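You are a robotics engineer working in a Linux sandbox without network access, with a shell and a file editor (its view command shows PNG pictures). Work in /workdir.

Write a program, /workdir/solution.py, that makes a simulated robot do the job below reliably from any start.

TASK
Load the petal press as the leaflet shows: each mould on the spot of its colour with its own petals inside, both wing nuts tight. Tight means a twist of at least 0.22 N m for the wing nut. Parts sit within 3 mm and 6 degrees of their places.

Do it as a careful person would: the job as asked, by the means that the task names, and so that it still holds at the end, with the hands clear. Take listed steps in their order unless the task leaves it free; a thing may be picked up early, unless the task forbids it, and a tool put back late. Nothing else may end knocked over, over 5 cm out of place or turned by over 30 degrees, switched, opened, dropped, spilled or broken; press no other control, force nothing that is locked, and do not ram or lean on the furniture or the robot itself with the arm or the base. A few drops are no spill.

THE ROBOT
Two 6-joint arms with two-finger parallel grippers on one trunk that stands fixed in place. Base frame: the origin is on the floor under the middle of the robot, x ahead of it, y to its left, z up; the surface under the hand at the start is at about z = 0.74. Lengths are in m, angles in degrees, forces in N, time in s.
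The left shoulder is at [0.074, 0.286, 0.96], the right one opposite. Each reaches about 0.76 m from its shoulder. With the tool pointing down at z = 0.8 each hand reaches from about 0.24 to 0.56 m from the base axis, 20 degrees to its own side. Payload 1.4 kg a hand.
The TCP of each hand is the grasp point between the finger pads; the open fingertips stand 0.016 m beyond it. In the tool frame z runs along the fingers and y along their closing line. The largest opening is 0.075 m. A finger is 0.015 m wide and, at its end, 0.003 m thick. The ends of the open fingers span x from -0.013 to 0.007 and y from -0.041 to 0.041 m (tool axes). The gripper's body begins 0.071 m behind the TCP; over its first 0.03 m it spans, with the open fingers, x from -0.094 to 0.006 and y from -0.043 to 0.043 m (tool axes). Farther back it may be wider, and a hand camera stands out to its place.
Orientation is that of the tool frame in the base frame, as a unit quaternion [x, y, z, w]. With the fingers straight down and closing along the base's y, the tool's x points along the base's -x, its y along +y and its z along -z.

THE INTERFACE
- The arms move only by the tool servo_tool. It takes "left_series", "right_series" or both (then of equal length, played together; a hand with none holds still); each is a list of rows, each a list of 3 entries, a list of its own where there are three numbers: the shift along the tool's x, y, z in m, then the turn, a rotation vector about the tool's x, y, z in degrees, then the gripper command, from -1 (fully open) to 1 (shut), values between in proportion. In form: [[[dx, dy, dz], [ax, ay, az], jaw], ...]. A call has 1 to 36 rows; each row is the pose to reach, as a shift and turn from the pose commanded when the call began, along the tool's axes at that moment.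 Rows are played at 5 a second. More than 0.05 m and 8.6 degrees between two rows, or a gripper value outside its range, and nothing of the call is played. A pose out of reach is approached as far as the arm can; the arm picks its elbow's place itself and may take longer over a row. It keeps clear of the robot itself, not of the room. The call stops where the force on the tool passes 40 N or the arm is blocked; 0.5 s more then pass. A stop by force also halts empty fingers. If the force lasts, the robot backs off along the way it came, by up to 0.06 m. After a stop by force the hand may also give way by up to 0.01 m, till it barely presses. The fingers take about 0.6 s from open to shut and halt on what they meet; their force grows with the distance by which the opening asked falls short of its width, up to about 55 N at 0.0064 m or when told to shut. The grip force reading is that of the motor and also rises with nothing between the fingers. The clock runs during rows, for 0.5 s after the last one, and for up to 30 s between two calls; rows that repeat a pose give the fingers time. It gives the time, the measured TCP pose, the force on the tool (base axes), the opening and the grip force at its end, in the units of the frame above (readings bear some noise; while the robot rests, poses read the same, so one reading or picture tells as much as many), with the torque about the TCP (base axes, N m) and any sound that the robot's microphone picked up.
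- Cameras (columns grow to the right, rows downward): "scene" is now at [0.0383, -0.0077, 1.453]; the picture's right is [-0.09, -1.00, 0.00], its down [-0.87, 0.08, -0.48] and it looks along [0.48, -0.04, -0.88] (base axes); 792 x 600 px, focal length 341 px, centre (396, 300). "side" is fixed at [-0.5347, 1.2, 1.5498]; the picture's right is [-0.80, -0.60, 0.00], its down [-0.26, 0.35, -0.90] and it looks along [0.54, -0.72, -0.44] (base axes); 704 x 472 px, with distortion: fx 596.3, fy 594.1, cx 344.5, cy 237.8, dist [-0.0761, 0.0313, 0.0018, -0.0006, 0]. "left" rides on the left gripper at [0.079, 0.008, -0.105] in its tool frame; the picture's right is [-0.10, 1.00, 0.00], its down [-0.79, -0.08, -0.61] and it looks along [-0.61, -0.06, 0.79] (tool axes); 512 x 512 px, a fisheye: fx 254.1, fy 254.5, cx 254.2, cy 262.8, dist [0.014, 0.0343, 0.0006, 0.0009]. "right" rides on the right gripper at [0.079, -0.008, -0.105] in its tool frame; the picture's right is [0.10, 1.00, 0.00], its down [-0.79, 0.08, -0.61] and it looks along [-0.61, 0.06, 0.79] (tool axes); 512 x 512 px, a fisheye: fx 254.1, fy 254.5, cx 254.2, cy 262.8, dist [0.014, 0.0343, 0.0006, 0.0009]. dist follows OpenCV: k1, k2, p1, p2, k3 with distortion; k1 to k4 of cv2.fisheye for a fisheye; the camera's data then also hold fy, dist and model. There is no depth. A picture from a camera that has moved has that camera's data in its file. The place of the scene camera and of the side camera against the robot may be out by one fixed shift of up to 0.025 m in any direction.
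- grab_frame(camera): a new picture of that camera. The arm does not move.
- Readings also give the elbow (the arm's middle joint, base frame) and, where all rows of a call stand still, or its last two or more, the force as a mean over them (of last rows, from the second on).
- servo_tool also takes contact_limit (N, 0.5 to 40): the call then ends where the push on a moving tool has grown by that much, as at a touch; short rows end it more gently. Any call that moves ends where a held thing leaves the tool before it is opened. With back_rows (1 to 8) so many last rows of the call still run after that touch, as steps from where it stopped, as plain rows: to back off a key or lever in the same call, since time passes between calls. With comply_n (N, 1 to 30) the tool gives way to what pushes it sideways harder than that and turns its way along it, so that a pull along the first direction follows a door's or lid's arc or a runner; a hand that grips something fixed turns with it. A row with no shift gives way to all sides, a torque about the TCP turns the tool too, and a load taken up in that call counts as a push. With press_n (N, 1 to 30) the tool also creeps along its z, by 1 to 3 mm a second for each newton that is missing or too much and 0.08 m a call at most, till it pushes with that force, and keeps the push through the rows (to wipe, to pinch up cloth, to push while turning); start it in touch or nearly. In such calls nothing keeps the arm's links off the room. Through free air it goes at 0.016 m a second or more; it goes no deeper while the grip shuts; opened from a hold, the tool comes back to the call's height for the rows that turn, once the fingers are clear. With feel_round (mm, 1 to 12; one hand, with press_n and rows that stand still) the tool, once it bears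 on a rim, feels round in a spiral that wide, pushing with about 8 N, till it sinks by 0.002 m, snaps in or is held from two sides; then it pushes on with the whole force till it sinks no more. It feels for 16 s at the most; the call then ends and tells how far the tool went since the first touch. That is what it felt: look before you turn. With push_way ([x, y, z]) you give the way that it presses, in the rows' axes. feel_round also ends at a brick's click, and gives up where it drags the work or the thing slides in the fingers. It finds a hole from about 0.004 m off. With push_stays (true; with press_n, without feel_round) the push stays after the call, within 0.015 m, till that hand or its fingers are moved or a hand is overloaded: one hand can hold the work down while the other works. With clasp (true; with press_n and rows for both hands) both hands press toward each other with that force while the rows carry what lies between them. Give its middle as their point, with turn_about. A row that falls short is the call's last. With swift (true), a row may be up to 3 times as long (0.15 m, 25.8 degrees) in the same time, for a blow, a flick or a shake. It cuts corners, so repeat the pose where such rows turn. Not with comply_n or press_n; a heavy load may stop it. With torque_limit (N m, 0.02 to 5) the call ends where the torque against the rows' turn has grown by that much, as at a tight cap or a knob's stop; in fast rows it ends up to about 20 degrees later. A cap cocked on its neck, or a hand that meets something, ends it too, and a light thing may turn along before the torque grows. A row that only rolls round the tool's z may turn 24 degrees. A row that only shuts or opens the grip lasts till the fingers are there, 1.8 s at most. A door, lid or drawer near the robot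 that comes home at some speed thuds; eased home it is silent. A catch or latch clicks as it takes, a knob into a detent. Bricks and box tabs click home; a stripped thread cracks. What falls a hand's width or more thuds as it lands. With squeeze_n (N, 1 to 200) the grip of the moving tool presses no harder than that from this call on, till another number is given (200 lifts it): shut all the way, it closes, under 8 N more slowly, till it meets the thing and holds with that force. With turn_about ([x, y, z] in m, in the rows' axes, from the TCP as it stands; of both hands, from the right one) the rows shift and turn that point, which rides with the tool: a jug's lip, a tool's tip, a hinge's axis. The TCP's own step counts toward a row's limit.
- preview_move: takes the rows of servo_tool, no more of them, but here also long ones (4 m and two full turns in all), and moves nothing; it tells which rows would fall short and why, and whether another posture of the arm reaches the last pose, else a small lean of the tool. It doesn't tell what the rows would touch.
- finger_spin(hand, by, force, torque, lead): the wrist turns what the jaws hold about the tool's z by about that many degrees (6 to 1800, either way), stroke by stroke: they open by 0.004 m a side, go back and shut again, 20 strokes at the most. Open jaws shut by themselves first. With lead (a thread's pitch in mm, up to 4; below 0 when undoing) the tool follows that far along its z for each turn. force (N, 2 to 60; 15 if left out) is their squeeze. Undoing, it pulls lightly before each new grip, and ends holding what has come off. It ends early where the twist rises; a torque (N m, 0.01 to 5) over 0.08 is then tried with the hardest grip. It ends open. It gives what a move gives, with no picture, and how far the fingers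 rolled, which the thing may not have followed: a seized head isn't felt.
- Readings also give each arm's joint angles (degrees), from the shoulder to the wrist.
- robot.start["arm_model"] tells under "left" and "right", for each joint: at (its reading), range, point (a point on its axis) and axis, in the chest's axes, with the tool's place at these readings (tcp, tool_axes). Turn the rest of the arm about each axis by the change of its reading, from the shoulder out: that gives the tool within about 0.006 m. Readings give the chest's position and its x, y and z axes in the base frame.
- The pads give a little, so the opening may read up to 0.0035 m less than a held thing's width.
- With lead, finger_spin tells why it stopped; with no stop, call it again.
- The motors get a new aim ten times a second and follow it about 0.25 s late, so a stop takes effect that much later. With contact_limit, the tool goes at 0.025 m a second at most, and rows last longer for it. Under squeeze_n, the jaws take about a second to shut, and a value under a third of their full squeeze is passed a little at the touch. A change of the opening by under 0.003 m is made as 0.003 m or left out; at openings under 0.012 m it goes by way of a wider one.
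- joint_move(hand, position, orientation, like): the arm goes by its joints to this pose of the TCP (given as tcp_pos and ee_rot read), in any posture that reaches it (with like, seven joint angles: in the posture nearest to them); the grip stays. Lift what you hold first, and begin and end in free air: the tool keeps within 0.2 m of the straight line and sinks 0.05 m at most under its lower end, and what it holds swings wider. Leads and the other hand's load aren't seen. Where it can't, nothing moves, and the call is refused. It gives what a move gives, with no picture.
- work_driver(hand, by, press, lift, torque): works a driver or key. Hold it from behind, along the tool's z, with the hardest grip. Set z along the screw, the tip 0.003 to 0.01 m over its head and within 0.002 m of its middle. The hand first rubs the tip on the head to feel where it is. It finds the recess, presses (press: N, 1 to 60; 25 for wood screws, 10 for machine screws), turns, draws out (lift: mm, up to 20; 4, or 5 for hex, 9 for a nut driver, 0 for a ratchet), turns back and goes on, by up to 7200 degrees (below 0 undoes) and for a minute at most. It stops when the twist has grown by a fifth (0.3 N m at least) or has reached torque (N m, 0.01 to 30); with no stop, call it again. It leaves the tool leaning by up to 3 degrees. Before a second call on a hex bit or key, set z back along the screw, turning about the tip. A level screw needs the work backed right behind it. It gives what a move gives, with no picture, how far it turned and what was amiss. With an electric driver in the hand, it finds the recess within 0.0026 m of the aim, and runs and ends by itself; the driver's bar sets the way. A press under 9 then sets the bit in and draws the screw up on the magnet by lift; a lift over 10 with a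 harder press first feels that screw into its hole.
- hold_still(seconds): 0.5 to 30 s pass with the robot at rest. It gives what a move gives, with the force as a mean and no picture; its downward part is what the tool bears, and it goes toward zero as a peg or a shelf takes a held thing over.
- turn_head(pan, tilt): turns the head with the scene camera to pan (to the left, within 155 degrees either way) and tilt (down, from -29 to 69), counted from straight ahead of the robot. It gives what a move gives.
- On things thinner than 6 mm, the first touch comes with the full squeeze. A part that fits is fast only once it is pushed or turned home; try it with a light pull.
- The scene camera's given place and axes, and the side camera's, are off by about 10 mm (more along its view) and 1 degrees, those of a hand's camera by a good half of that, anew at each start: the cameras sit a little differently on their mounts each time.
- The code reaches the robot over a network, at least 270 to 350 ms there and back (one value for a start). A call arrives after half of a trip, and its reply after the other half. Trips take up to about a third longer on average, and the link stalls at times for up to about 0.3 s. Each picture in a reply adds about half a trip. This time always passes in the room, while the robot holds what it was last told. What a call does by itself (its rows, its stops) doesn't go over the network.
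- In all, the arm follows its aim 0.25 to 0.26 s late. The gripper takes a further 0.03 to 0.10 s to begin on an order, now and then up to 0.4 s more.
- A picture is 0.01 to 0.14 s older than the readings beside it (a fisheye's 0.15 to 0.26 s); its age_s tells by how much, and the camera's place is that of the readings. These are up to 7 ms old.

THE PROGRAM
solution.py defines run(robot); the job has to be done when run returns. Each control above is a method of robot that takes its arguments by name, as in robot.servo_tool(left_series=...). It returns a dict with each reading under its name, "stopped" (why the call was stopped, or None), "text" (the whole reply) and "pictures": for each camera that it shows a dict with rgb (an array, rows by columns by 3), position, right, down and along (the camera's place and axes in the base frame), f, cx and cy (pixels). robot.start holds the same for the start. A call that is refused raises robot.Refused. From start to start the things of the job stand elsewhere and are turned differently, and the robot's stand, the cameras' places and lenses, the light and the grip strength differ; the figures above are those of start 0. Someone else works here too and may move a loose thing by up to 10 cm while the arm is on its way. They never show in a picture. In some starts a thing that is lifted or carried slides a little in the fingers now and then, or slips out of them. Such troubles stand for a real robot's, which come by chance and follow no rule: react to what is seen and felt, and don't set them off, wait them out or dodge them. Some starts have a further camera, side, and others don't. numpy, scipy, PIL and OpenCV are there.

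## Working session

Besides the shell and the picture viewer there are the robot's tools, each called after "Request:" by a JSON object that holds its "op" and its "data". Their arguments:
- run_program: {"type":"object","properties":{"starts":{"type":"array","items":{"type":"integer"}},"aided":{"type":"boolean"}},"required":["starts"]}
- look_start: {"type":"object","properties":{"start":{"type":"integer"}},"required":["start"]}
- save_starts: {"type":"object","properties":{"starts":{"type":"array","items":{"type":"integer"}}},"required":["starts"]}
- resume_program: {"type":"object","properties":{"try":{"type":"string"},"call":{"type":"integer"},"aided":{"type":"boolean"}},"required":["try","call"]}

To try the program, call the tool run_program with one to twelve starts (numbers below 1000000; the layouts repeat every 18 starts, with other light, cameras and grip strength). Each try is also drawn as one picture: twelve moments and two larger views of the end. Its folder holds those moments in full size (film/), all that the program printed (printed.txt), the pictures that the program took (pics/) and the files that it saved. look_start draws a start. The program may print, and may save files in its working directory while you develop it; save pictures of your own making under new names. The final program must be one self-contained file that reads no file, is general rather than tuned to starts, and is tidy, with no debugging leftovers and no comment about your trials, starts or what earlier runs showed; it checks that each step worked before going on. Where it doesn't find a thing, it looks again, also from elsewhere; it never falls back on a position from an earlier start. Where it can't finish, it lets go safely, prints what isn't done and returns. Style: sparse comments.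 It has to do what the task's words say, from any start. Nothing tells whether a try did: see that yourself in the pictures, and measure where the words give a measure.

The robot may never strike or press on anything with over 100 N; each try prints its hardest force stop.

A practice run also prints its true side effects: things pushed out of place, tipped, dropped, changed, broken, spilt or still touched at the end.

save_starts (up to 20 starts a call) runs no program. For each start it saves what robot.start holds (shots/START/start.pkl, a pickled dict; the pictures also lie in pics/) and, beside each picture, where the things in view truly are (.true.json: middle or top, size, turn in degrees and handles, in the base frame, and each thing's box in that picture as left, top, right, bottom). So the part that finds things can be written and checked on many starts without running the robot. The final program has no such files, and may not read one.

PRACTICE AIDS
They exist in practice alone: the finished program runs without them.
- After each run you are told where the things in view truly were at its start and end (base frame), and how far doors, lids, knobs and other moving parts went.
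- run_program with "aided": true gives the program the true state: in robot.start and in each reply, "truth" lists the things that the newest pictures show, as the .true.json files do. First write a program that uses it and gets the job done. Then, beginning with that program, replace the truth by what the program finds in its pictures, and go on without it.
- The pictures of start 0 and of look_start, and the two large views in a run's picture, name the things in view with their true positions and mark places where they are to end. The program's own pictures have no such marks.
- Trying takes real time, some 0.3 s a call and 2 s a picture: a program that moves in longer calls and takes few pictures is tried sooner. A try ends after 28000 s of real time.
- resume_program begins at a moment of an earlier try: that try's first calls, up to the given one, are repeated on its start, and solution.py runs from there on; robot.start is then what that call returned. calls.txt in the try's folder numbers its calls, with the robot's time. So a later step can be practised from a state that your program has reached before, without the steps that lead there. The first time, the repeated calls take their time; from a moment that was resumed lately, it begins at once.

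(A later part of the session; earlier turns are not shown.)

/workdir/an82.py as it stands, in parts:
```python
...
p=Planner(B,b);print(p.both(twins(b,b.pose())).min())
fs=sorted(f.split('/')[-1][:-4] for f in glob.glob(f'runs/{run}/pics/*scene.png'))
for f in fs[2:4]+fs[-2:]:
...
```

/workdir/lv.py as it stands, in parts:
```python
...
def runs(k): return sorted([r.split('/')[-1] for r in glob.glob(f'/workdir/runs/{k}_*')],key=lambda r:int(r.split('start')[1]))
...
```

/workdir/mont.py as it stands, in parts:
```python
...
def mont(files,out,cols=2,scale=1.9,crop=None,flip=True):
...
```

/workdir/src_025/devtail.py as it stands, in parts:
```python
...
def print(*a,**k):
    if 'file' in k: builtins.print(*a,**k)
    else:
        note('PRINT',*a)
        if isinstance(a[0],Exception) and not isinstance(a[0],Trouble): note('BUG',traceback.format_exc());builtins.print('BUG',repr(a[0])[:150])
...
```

View /workdir/a.png

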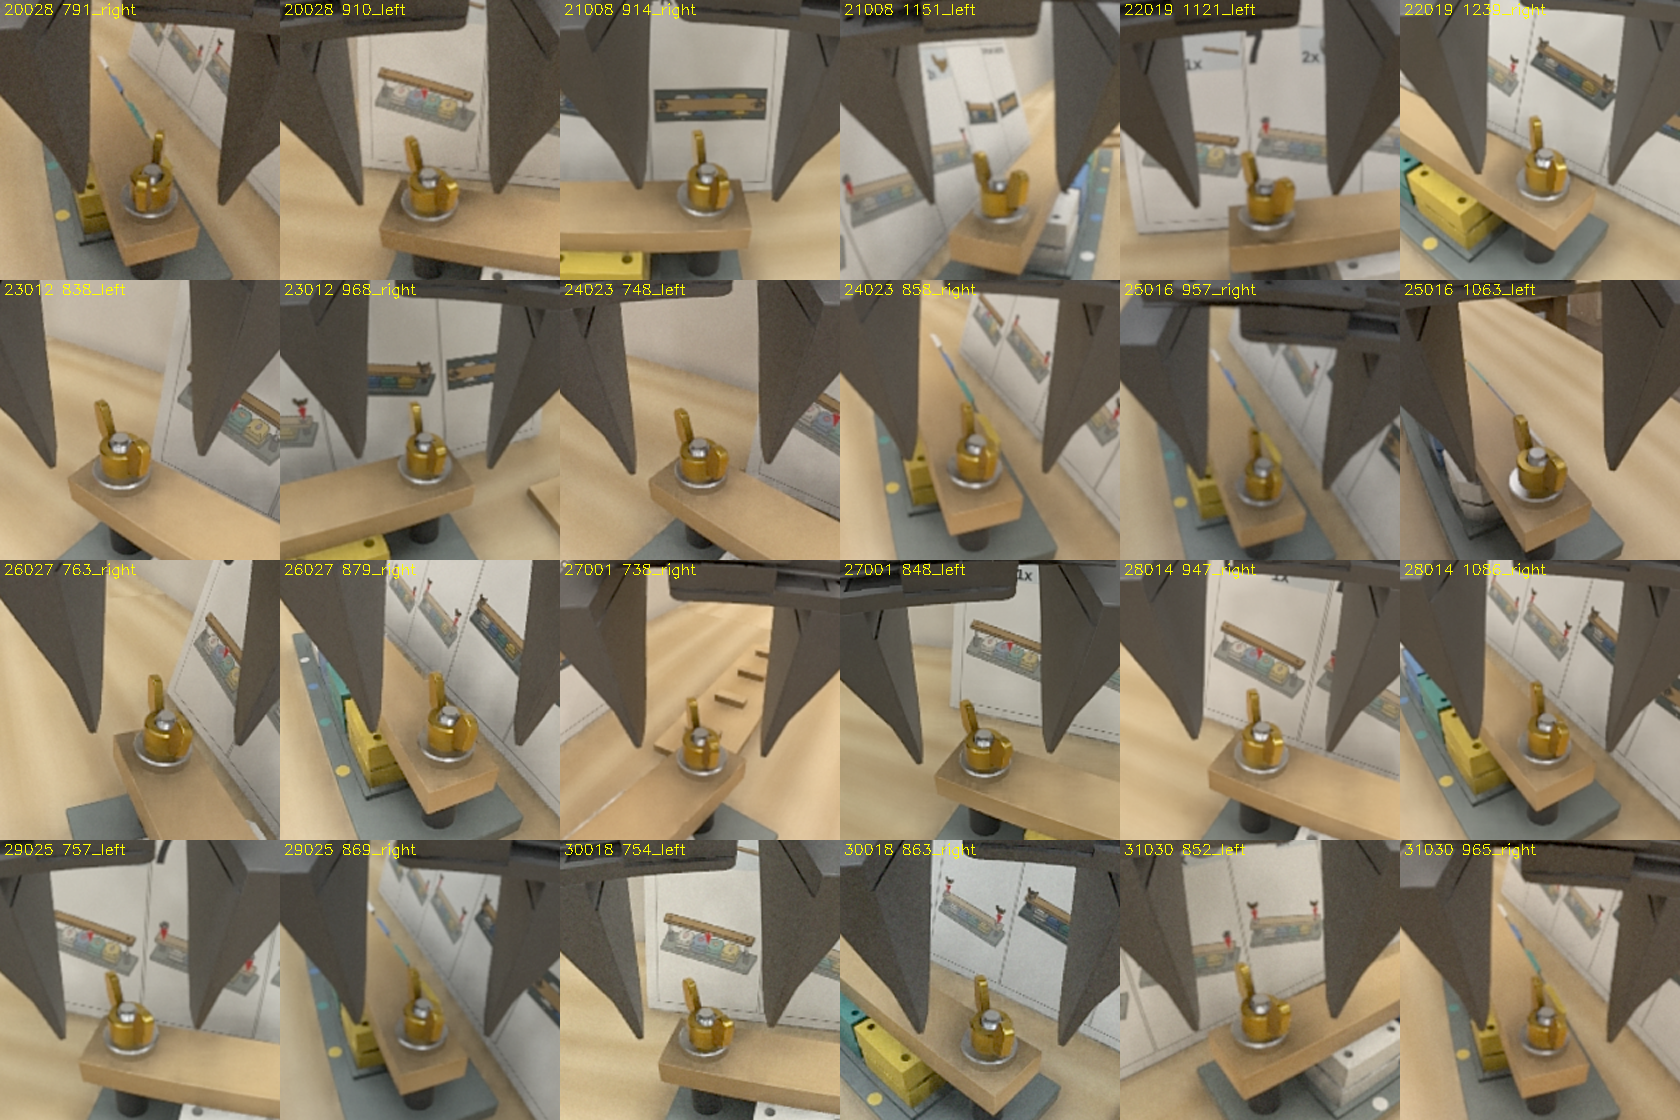

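View /workdir/runs/025_start22019/film.png

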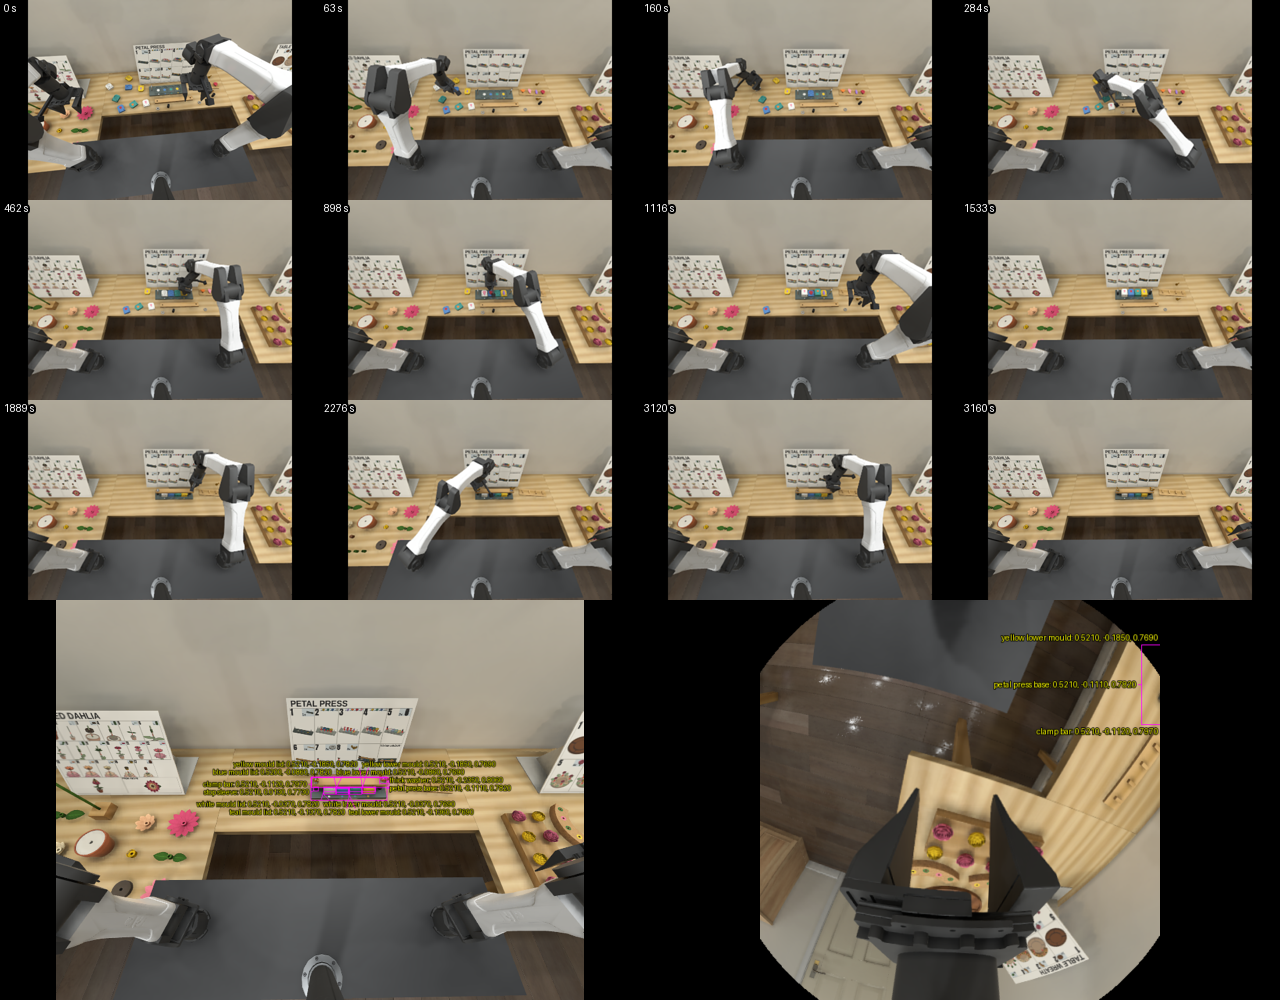

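```bash
cd /workdir; cat > an93.py <<'E'
from an80 import *
ims=[]
for run in runs('025'):
    fs=sorted(glob.glob(f'runs/{run}/pics/*scene.png'),key=lambda f:int(f.split('/')[-1].split('_')[0]))
    print(run,[f.split('/')[-1][:-10] for f in fs])
    if len(fs)>3:
      for f in fs[1:-1]:
        m=np.ascontiguousarray(cv2.imread(f)[220:430,150:720]);cv2.putText(m,run[9:]+' '+f.split('/')[-1][:-4],(3,14),0,.5,(0,0,255),1);ims.append(m)
mont(ims,'a.png',3,1,flip=False)
E
python an93.py; grep -v "servo_tool$\|grab_frame$" runs/025_start31030/calls.txt | head
```

```text
025_start20028 ['000', '005', '913']
025_start21008 ['000', '005', '1155']
025_start22019 ['000', '005', '887', '1243']
025_start23012 ['000', '005', '220', '972']
025_start24023 ['000', '005', '114', '861']
025_start25016 ['000', '005', '485', '539', '1067']
025_start26027 ['000', '005', '882']
025_start27001 ['000', '005', '852']
025_start28014 ['000', '005', '355', '1089']
025_start29025 ['000', '005', '071', '230', '873']
025_start30018 ['000', '005', '866']
025_start31030 ['000', '005', '969']
1 1.8 s joint_move
2 3.9 s joint_move
3 5.2 s turn_head
22 72.8 s joint_move
42 123.0 s joint_move
67 188.2 s joint_move
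88 252.4 s joint_move
110 319.0 s joint_move
136 392.2 s joint_move
154 442.2 s joint_move
```

View /workdir/a.png

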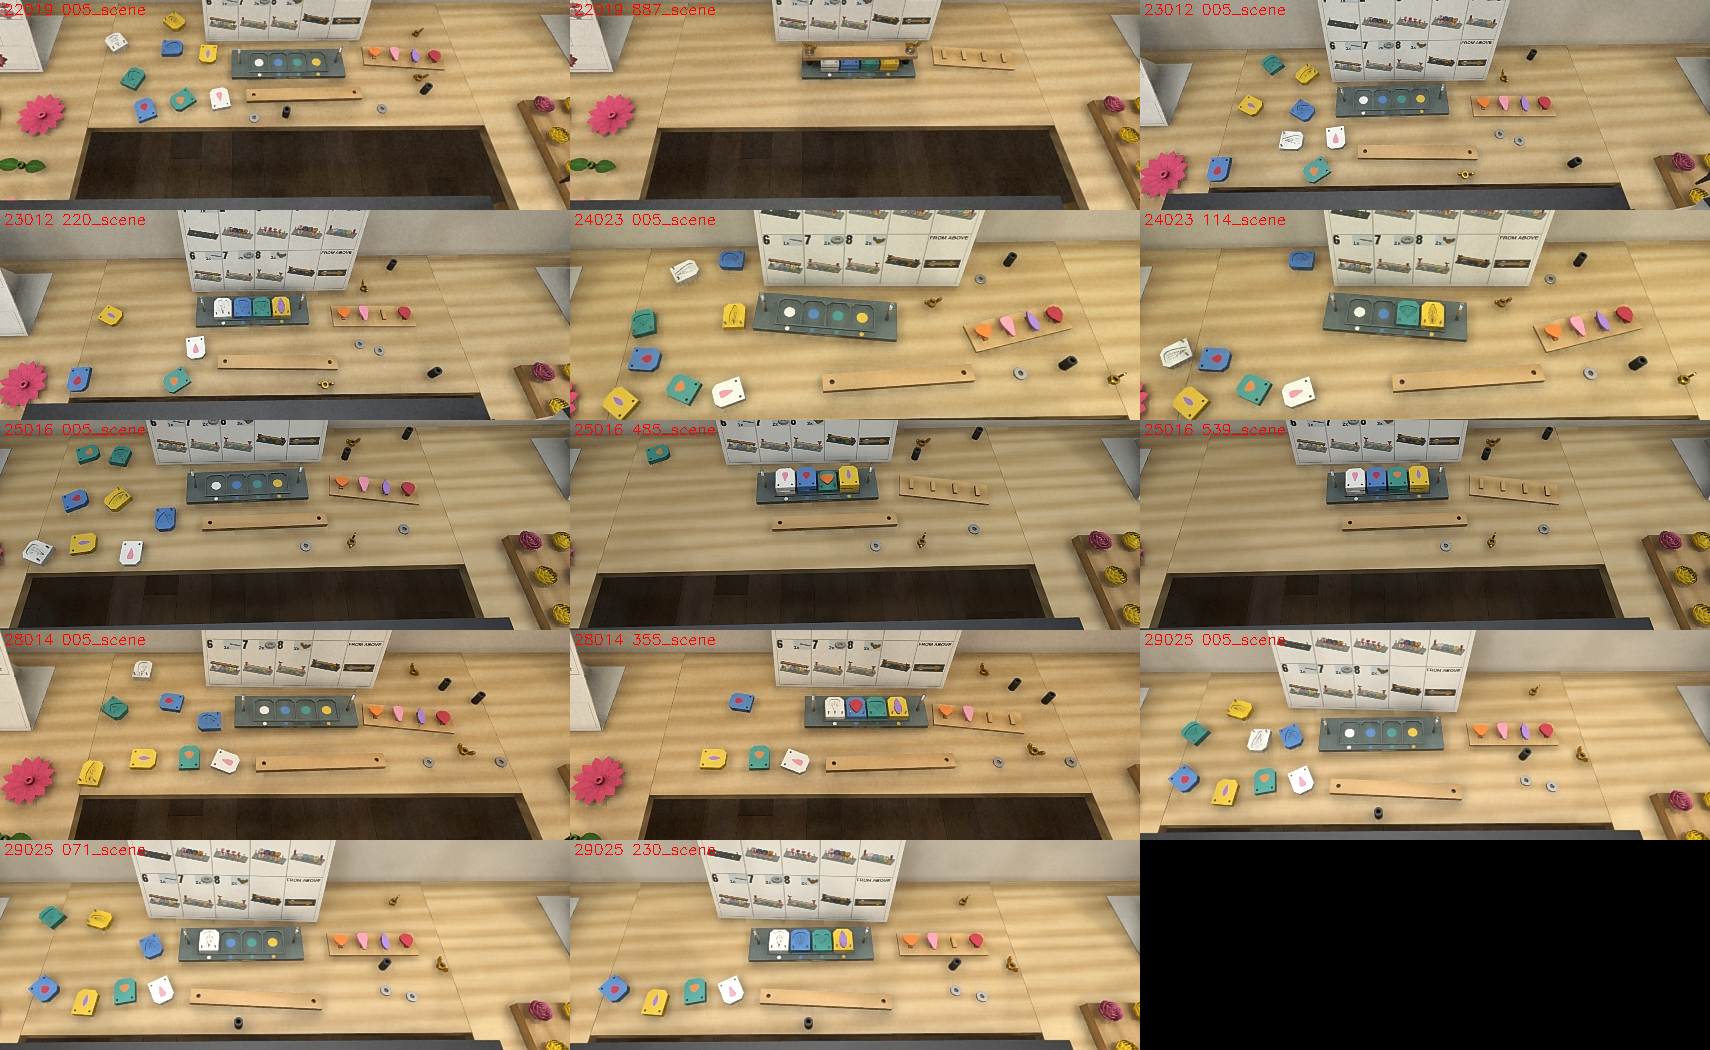

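```bash
cd /workdir; sed -n 1,40p solution.py; grep -n "open(\|note(\|pickle\|truth\|TODO\|debug\|imwrite\|start[0-9]" solution.py; grep -n "print(" solution.py; grep -n "#" solution.py | grep -v "# ------"; python -m pyflakes solution.py 2>&1 | head; awk 'length>120' solution.py | wc -l; cat src/arm.py
```

```text
"""Loads the petal press: lower moulds, petals, lids, sleeves, clamp bar, washers, wing nuts.

The parts are found with the head camera and then followed in the hand cameras by fitting their modelled edges.
The same fits correct the arms' readings, so that every grip and every placement is steered and checked by sight.
"""
import math
from collections import namedtuple
from itertools import product

import cv2
import numpy as np
from scipy.ndimage import maximum_filter1d, minimum_filter1d
from scipy.spatial import ConvexHull
from scipy.spatial.transform import Rotation

MM = 0.001
DEG = math.pi / 180
TABLE = 0.74
UP = np.array([0.0, 0.0, 1.0])
DOWN = np.diag([-1.0, 1.0, -1.0])


# ---------------------------------------------------------------- geometry

def rot(v):
    return cv2.Rodrigues(np.array(v, float).reshape(3))[0]


def rotvec(R):
    return Rotation.from_matrix(R).as_rotvec()


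def rot_axis(k, a):
    a = np.asarray(a, float)
    R = np.zeros(a.shape + (3, 3))
    i, j = (k + 1) % 3, (k + 2) % 3
    R[..., k, k] = 1
    R[..., i, i] = R[..., j, j] = np.cos(a)
    R[..., j, i] = np.sin(a)
    R[..., i, j] = -R[..., j, i]
2169:                print(trouble)
2178:            print(trouble)
2179:        print("Not done: " + "; ".join(self.undone()) if self.undone() else "The press is loaded and tight.")
1472:# In mm: the fingertips over a part's foot, its seat over the plate, and where it starts to engage over its seat.
1781:# How far a part is aimed below where it engages, and how far it has to sink then to count as entered, in mm.
1784:# Where a hand looks from: its distance beside the press, height, heading and opening.
python3.13: No module named pyflakes
0


# ---------------------------------------------------------------- the arms

class Trouble(Exception):
    """A step did not work out; the caller looks again and tries anew."""


class Arm:
    """Works in true poses: the differences from the motors' readings are learnt from the hand's pictures."""
    FRICTION = np.radians([0.22, 0.7, -0.55, 0.65, 0.55, 0.42])
    STIFFNESS = np.array([80, 80, 80, 10, 10, 10.0])
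    SHAKE = [a * (-1) ** i for i, a in enumerate(np.linspace(3, 1, 10))] + [0]
    OFFSET, PLAY, TOOL, ROOT, SAG = slice(0, 6), slice(6, 12), slice(12, 18), slice(18, 21), slice(21, 25)
    FINGERS = [(side, finger_shape(side), finger_shape(side, 1.0)) for side in (1, -1)]
    SKIN = np.array([2.1, 0.2, -4]) * MM
    PALM = palm_shape()
    WIDE = 0.075

    def __init__(self, world, robot, name):
        self.world, self.robot, self.name = world, robot, name
        self.chain = Chain(1 if name == "left" else -1)
        self.ready, self.rest = (np.radians([swing * self.chain.side, -5, 110, 75, 0, 0]) for swing in (0, 75))
        self.at = world.claim(self, 25)
        self.theta = np.zeros(25)
        world.reset(self.at, np.r_[np.radians([0.7, 0.9, 1.2, 2.4, 1.8, 1.6] + [0.13] * 6), sigmas(0.7, 1.2, 0.4, 0.4),
                                   0.012, 0.005, 0.005, np.radians([0.6, 0.8, 1, 0.4])])
        self.bias = np.zeros(6)
        self.opening, self.holding, self.parked, self.other = self.WIDE, None, False, None
        self.camera = Body(world, name + " camera")
        self.fingers = [Body(world, "finger", "finger", shape) for _, shape, _ in self.FINGERS]
        self.screens = [(f[2], finger) for f, finger in zip(self.FINGERS, self.fingers)] + [(self.PALM, self)]
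        self.q = self.goal = self.chain.joints(robot.start[name + "_joint angles"])
        self.read(robot.start)
        mount = inv(self.chain.fk(self.q)) @ camera_pose(robot.start["pictures"][name])
        self.camera.put(self.pose() @ mount, sigmas(6, 8, 0.4, 0.4), self)

    def errors(self, q, theta):
        fore = q[..., 1] + q[..., 2]
        load = np.stack([np.sin(q[..., 1]) + 0.75 * np.sin(fore) - 1.1, np.sin(fore) - 0.8,
                         np.sin(fore + q[..., 3]), np.sin(q[..., 4])], -1)
        error = np.zeros_like(q) + theta[self.OFFSET] + theta[self.PLAY]
        error[..., 1:5] += load * theta[self.SAG]
        return error

    def pose(self, x=None, q=None):
        theta = self.theta if x is None else self.theta + x[self.at]
        q = self.q if q is None else q
        return shifted(self.chain.fk(q + self.errors(q, theta)) @ twist(theta[self.TOOL]), theta[self.ROOT])

    def link(self):
        J, R = self.chain.jacobian(self.q + self.errors(self.q, self.theta)), self.pose()[:3, :3]
        own = J @ np.array([self.errors(self.q, e) for e in np.eye(25)]).T
        own[:, self.TOOL] = np.kron(np.eye(2), R)
        own[:3, self.ROOT] = np.eye(3)
        L = np.zeros((6, len(self.world.P)))
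        L[:, self.at] = own
        return L

    def absorb(self, x):
        self.theta += x[self.at]

    def solve(self, T):
        """The readings at which the tool truly has these poses, and their margin to the joints' limits."""
        q = self.chain.ik(shifted(T, -self.theta[self.ROOT]) @ inv(twist(self.theta[self.TOOL])))[0]
        q = q - self.errors(q - self.errors(q, self.theta), self.theta)
        return q, self.chain.margin(q)

    def near(self, T, margin=2 * DEG):
        """Joint angles for a pose, leant and drawn in as little as the arm's reach asks."""
        out = unit((T[:3, 3] - self.chain.root) * (1, 1, 0))
        steps = grid(np.radians(np.arange(-30, 42, 1.5)), np.arange(0, 0.2, 0.01))
        steps = steps[np.argsort(abs(steps[:, 0]) + 12 * steps[:, 1], kind="stable")]
        leans = Rotation.from_rotvec(steps[:, :1] * np.cross(out, UP)).as_matrix()
        q = self.solve(pose(leans @ T[:3, :3], T[:3, 3] - steps[:, 1:] * out))[0]
        q[:, 5] = np.clip(q[:, 5], self.chain.LOW[5] + 1.01 * margin, self.chain.HIGH[5] - 1.01 * margin)
        fits = np.nonzero(self.chain.margin(q) >= margin)[0]
        if not len(fits):
            raise Trouble("out of reach")
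        return q[fits[0]]

    def read(self, reply):
        """Fuses the rounded readings of joints, tool and elbow into finer joint angles."""
        self.reply, name = reply, self.name
        q = self.chain.joints(reply[name + "_joint angles"])
        T, points, axes = self.chain.frames(q)
        J, elbow = self.chain.jacobian(q), np.zeros((3, 6))
        elbow[:, :2] = np.cross(axes[:2], points[2] - points[:2]).T
        turn = rotvec(Rotation.from_quat(reply[name + "_ee_rot"]).as_matrix() @ T[:3, :3].T)
        A = np.r_[np.eye(6) / 5, J[:3], J[3:] / 8, elbow / 2]
        b = np.r_[np.zeros(6), reply[name + "_tcp_pos"] - T[:3, 3], turn / 8, (reply[name + "_elbow"] - points[2]) / 2]
        q = q + np.linalg.lstsq(A, b, rcond=None)[0]
        travel, self.q = norm(q - self.q), q
        self.world.fade(self.at[self.PLAY], 0.7 * math.exp(-travel / 0.3), 0.13 * DEG)
        self.world.loosen(self.at[self.ROOT], 0.3 * MM * math.sqrt(travel))
        self.width = reply[name + "_width"]
        for (side, _, _), finger in zip(self.FINGERS, self.fingers):
            T = self.pose() @ pose(p=self.SKIN + (0, side * self.width / 2, 0))
            finger.put(T, 1e-5 + np.eye(6)[1] * 1e-4, self)

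    def anchor(self, q):
        """A move by the joints, after which the commanded pose is known exactly."""
        T = self.chain.fk(q)
        try:
            reply = self.robot.joint_move(hand=self.name, position=T[:3, 3].tolist(),
                                          orientation=Rotation.from_matrix(T[:3, :3]).as_quat().tolist(),
                                          like=self.chain.reading(q))
        except self.robot.Refused:
            return False
        self.arrive(reply, q)
        return True

    def arrive(self, reply, goal):
        """After a stop, both arms are commanded to where they stand."""
        self.read(reply)
        self.goal = goal
        if reply["stopped"]:
            self.other.read(reply)
            self.goal, self.other.goal = self.q, self.other.q
            raise Trouble("the %s arm %s" % (self.name, reply["stopped"]))

    def play(self, path, pace=0.04, **options):
        """Runs through joint poses; an entry may be a (pose, opening) pair."""
        steps, last = [], self.goal
        for entry in path:
            q, self.opening = entry if isinstance(entry, tuple) else (entry, self.opening)
            for n in range(1, 500):
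                qs = np.linspace(last, q, n + 1)
                Ts = np.array([self.chain.fk(v) for v in qs])
                D = inv(Ts[:-1]) @ Ts[1:]
                if norm(D[:, :3, 3]).max() < pace and norm(rotvec(D[:, :3, :3])).max() < 8.3 * DEG:
                    break
            steps += [(v, T, self.opening) for v, T in zip(qs[1:], Ts[1:])]
            last = q
        self.parked = False
        for k in range(0, len(steps), 36):
            start, rows = inv(self.chain.fk(self.goal)), []
            for _, T, opening in steps[k:k + 36]:
                x, jaw = untwist(start @ T), np.clip(1 - 2 * opening / self.WIDE, -1, 1)
                rows.append([x[:3].tolist(), np.degrees(x[3:]).tolist(), float(jaw)])
            reply = self.robot.servo_tool(**{self.name + "_series": rows}, **options)
            self.arrive(reply, steps[k + len(rows) - 1][0])
            if "out of reach" in reply["text"]:
                self.anchor(self.q)

    def settle(self, path):
        """Ends a move by rocking the joints out of their friction, so that they come to rest where they should."""
        self.play([q - self.bias for q in path + [path[-1] + a * self.FRICTION for a in self.SHAKE]])
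        note("rest", np.degrees(self.q - path[-1]), (self.pose() - self.pose(q=path[-1]))[:3, 3] / MM)
        self.bias += 0.35 * np.clip(self.q - path[-1], -0.5 * DEG, 0.5 * DEG)

    def line(self, T, back, step):
        return [self.near(shifted(T, s * back), 0.0) for s in np.linspace(1, 0, int(norm(back) / step) + 3)[1:]]

    def glide(self, T, step=6 * MM, start=None):
        """Straight down to a pose, or from a start; trembling keeps the joints from sticking."""
        path = self.line(T, (self.pose() - T)[2, 3] * UP if start is None else (start - T)[:3, 3], step)
        rows = [(q, 2) for q in path] + [(path[-1], a) for a in (2, 1.75, 1.5, 1.25, 1, 0)]
        self.play([q - self.bias + a * (-1) ** i * self.FRICTION for i, (q, a) in enumerate(rows)])

    def press(self, T, step, force):
        """Steadily down to a pose, with a light push at the end."""
        path = self.led(self.line(T, (self.pose() - T)[2, 3] * UP, step))
        self.play(path + [path[-1] + self.strain(path[-1], T[:3, 3], force * s) for s in (0, 0.5, 1)])

    def rise(self, height):
        path = self.led(self.line(raised(self.pose(), height), -height * UP, 6 * MM))
        self.play(path + path[-1:])

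    def jaws(self, opening, **options):
        """Opens or shuts the fingers with the arm slack where it stands."""
        self.play([self.q - self.bias] * 2 + [(self.q - self.bias, opening)] * 3, **options)

    def rates(self, q, point):
        """The twist of a point that rides on the tool, per unit of each joint."""
        return lever(self.chain.jacobian(q + self.errors(q, self.theta)), self.pose(q=q)[:3, 3], point)

    def strain(self, q, point, force, torque=0.0):
        """How far the soft joints have to be aimed beyond q to press down and to twist about the vertical."""
        return self.rates(q, point).T @ (0, 0, -force, 0, 0, torque) / self.STIFFNESS

    def led(self, path):
        """Aims each joint ahead by its friction, so that a steady move follows the path."""
        speed = np.gradient(np.array([self.q, *path]), axis=0)[1:]
        return list(path + abs(self.FRICTION) * np.clip(speed / (0.08 * DEG), -1, 1) - self.bias)
```

```bash
cd /workdir; cmp solution.py final_025.py && python -c "
print([(s,s%18) for s in (40014,41007,42016,43009,44002,45013,46023,47010,48013,49009,50008)])"
```

```text
[(40014, 0), (41007, 3), (42016, 4), (43009, 7), (44002, 10), (45013, 13), (46023, 15), (47010, 12), (48013, 7), (49009, 13), (50008, 4)]
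```

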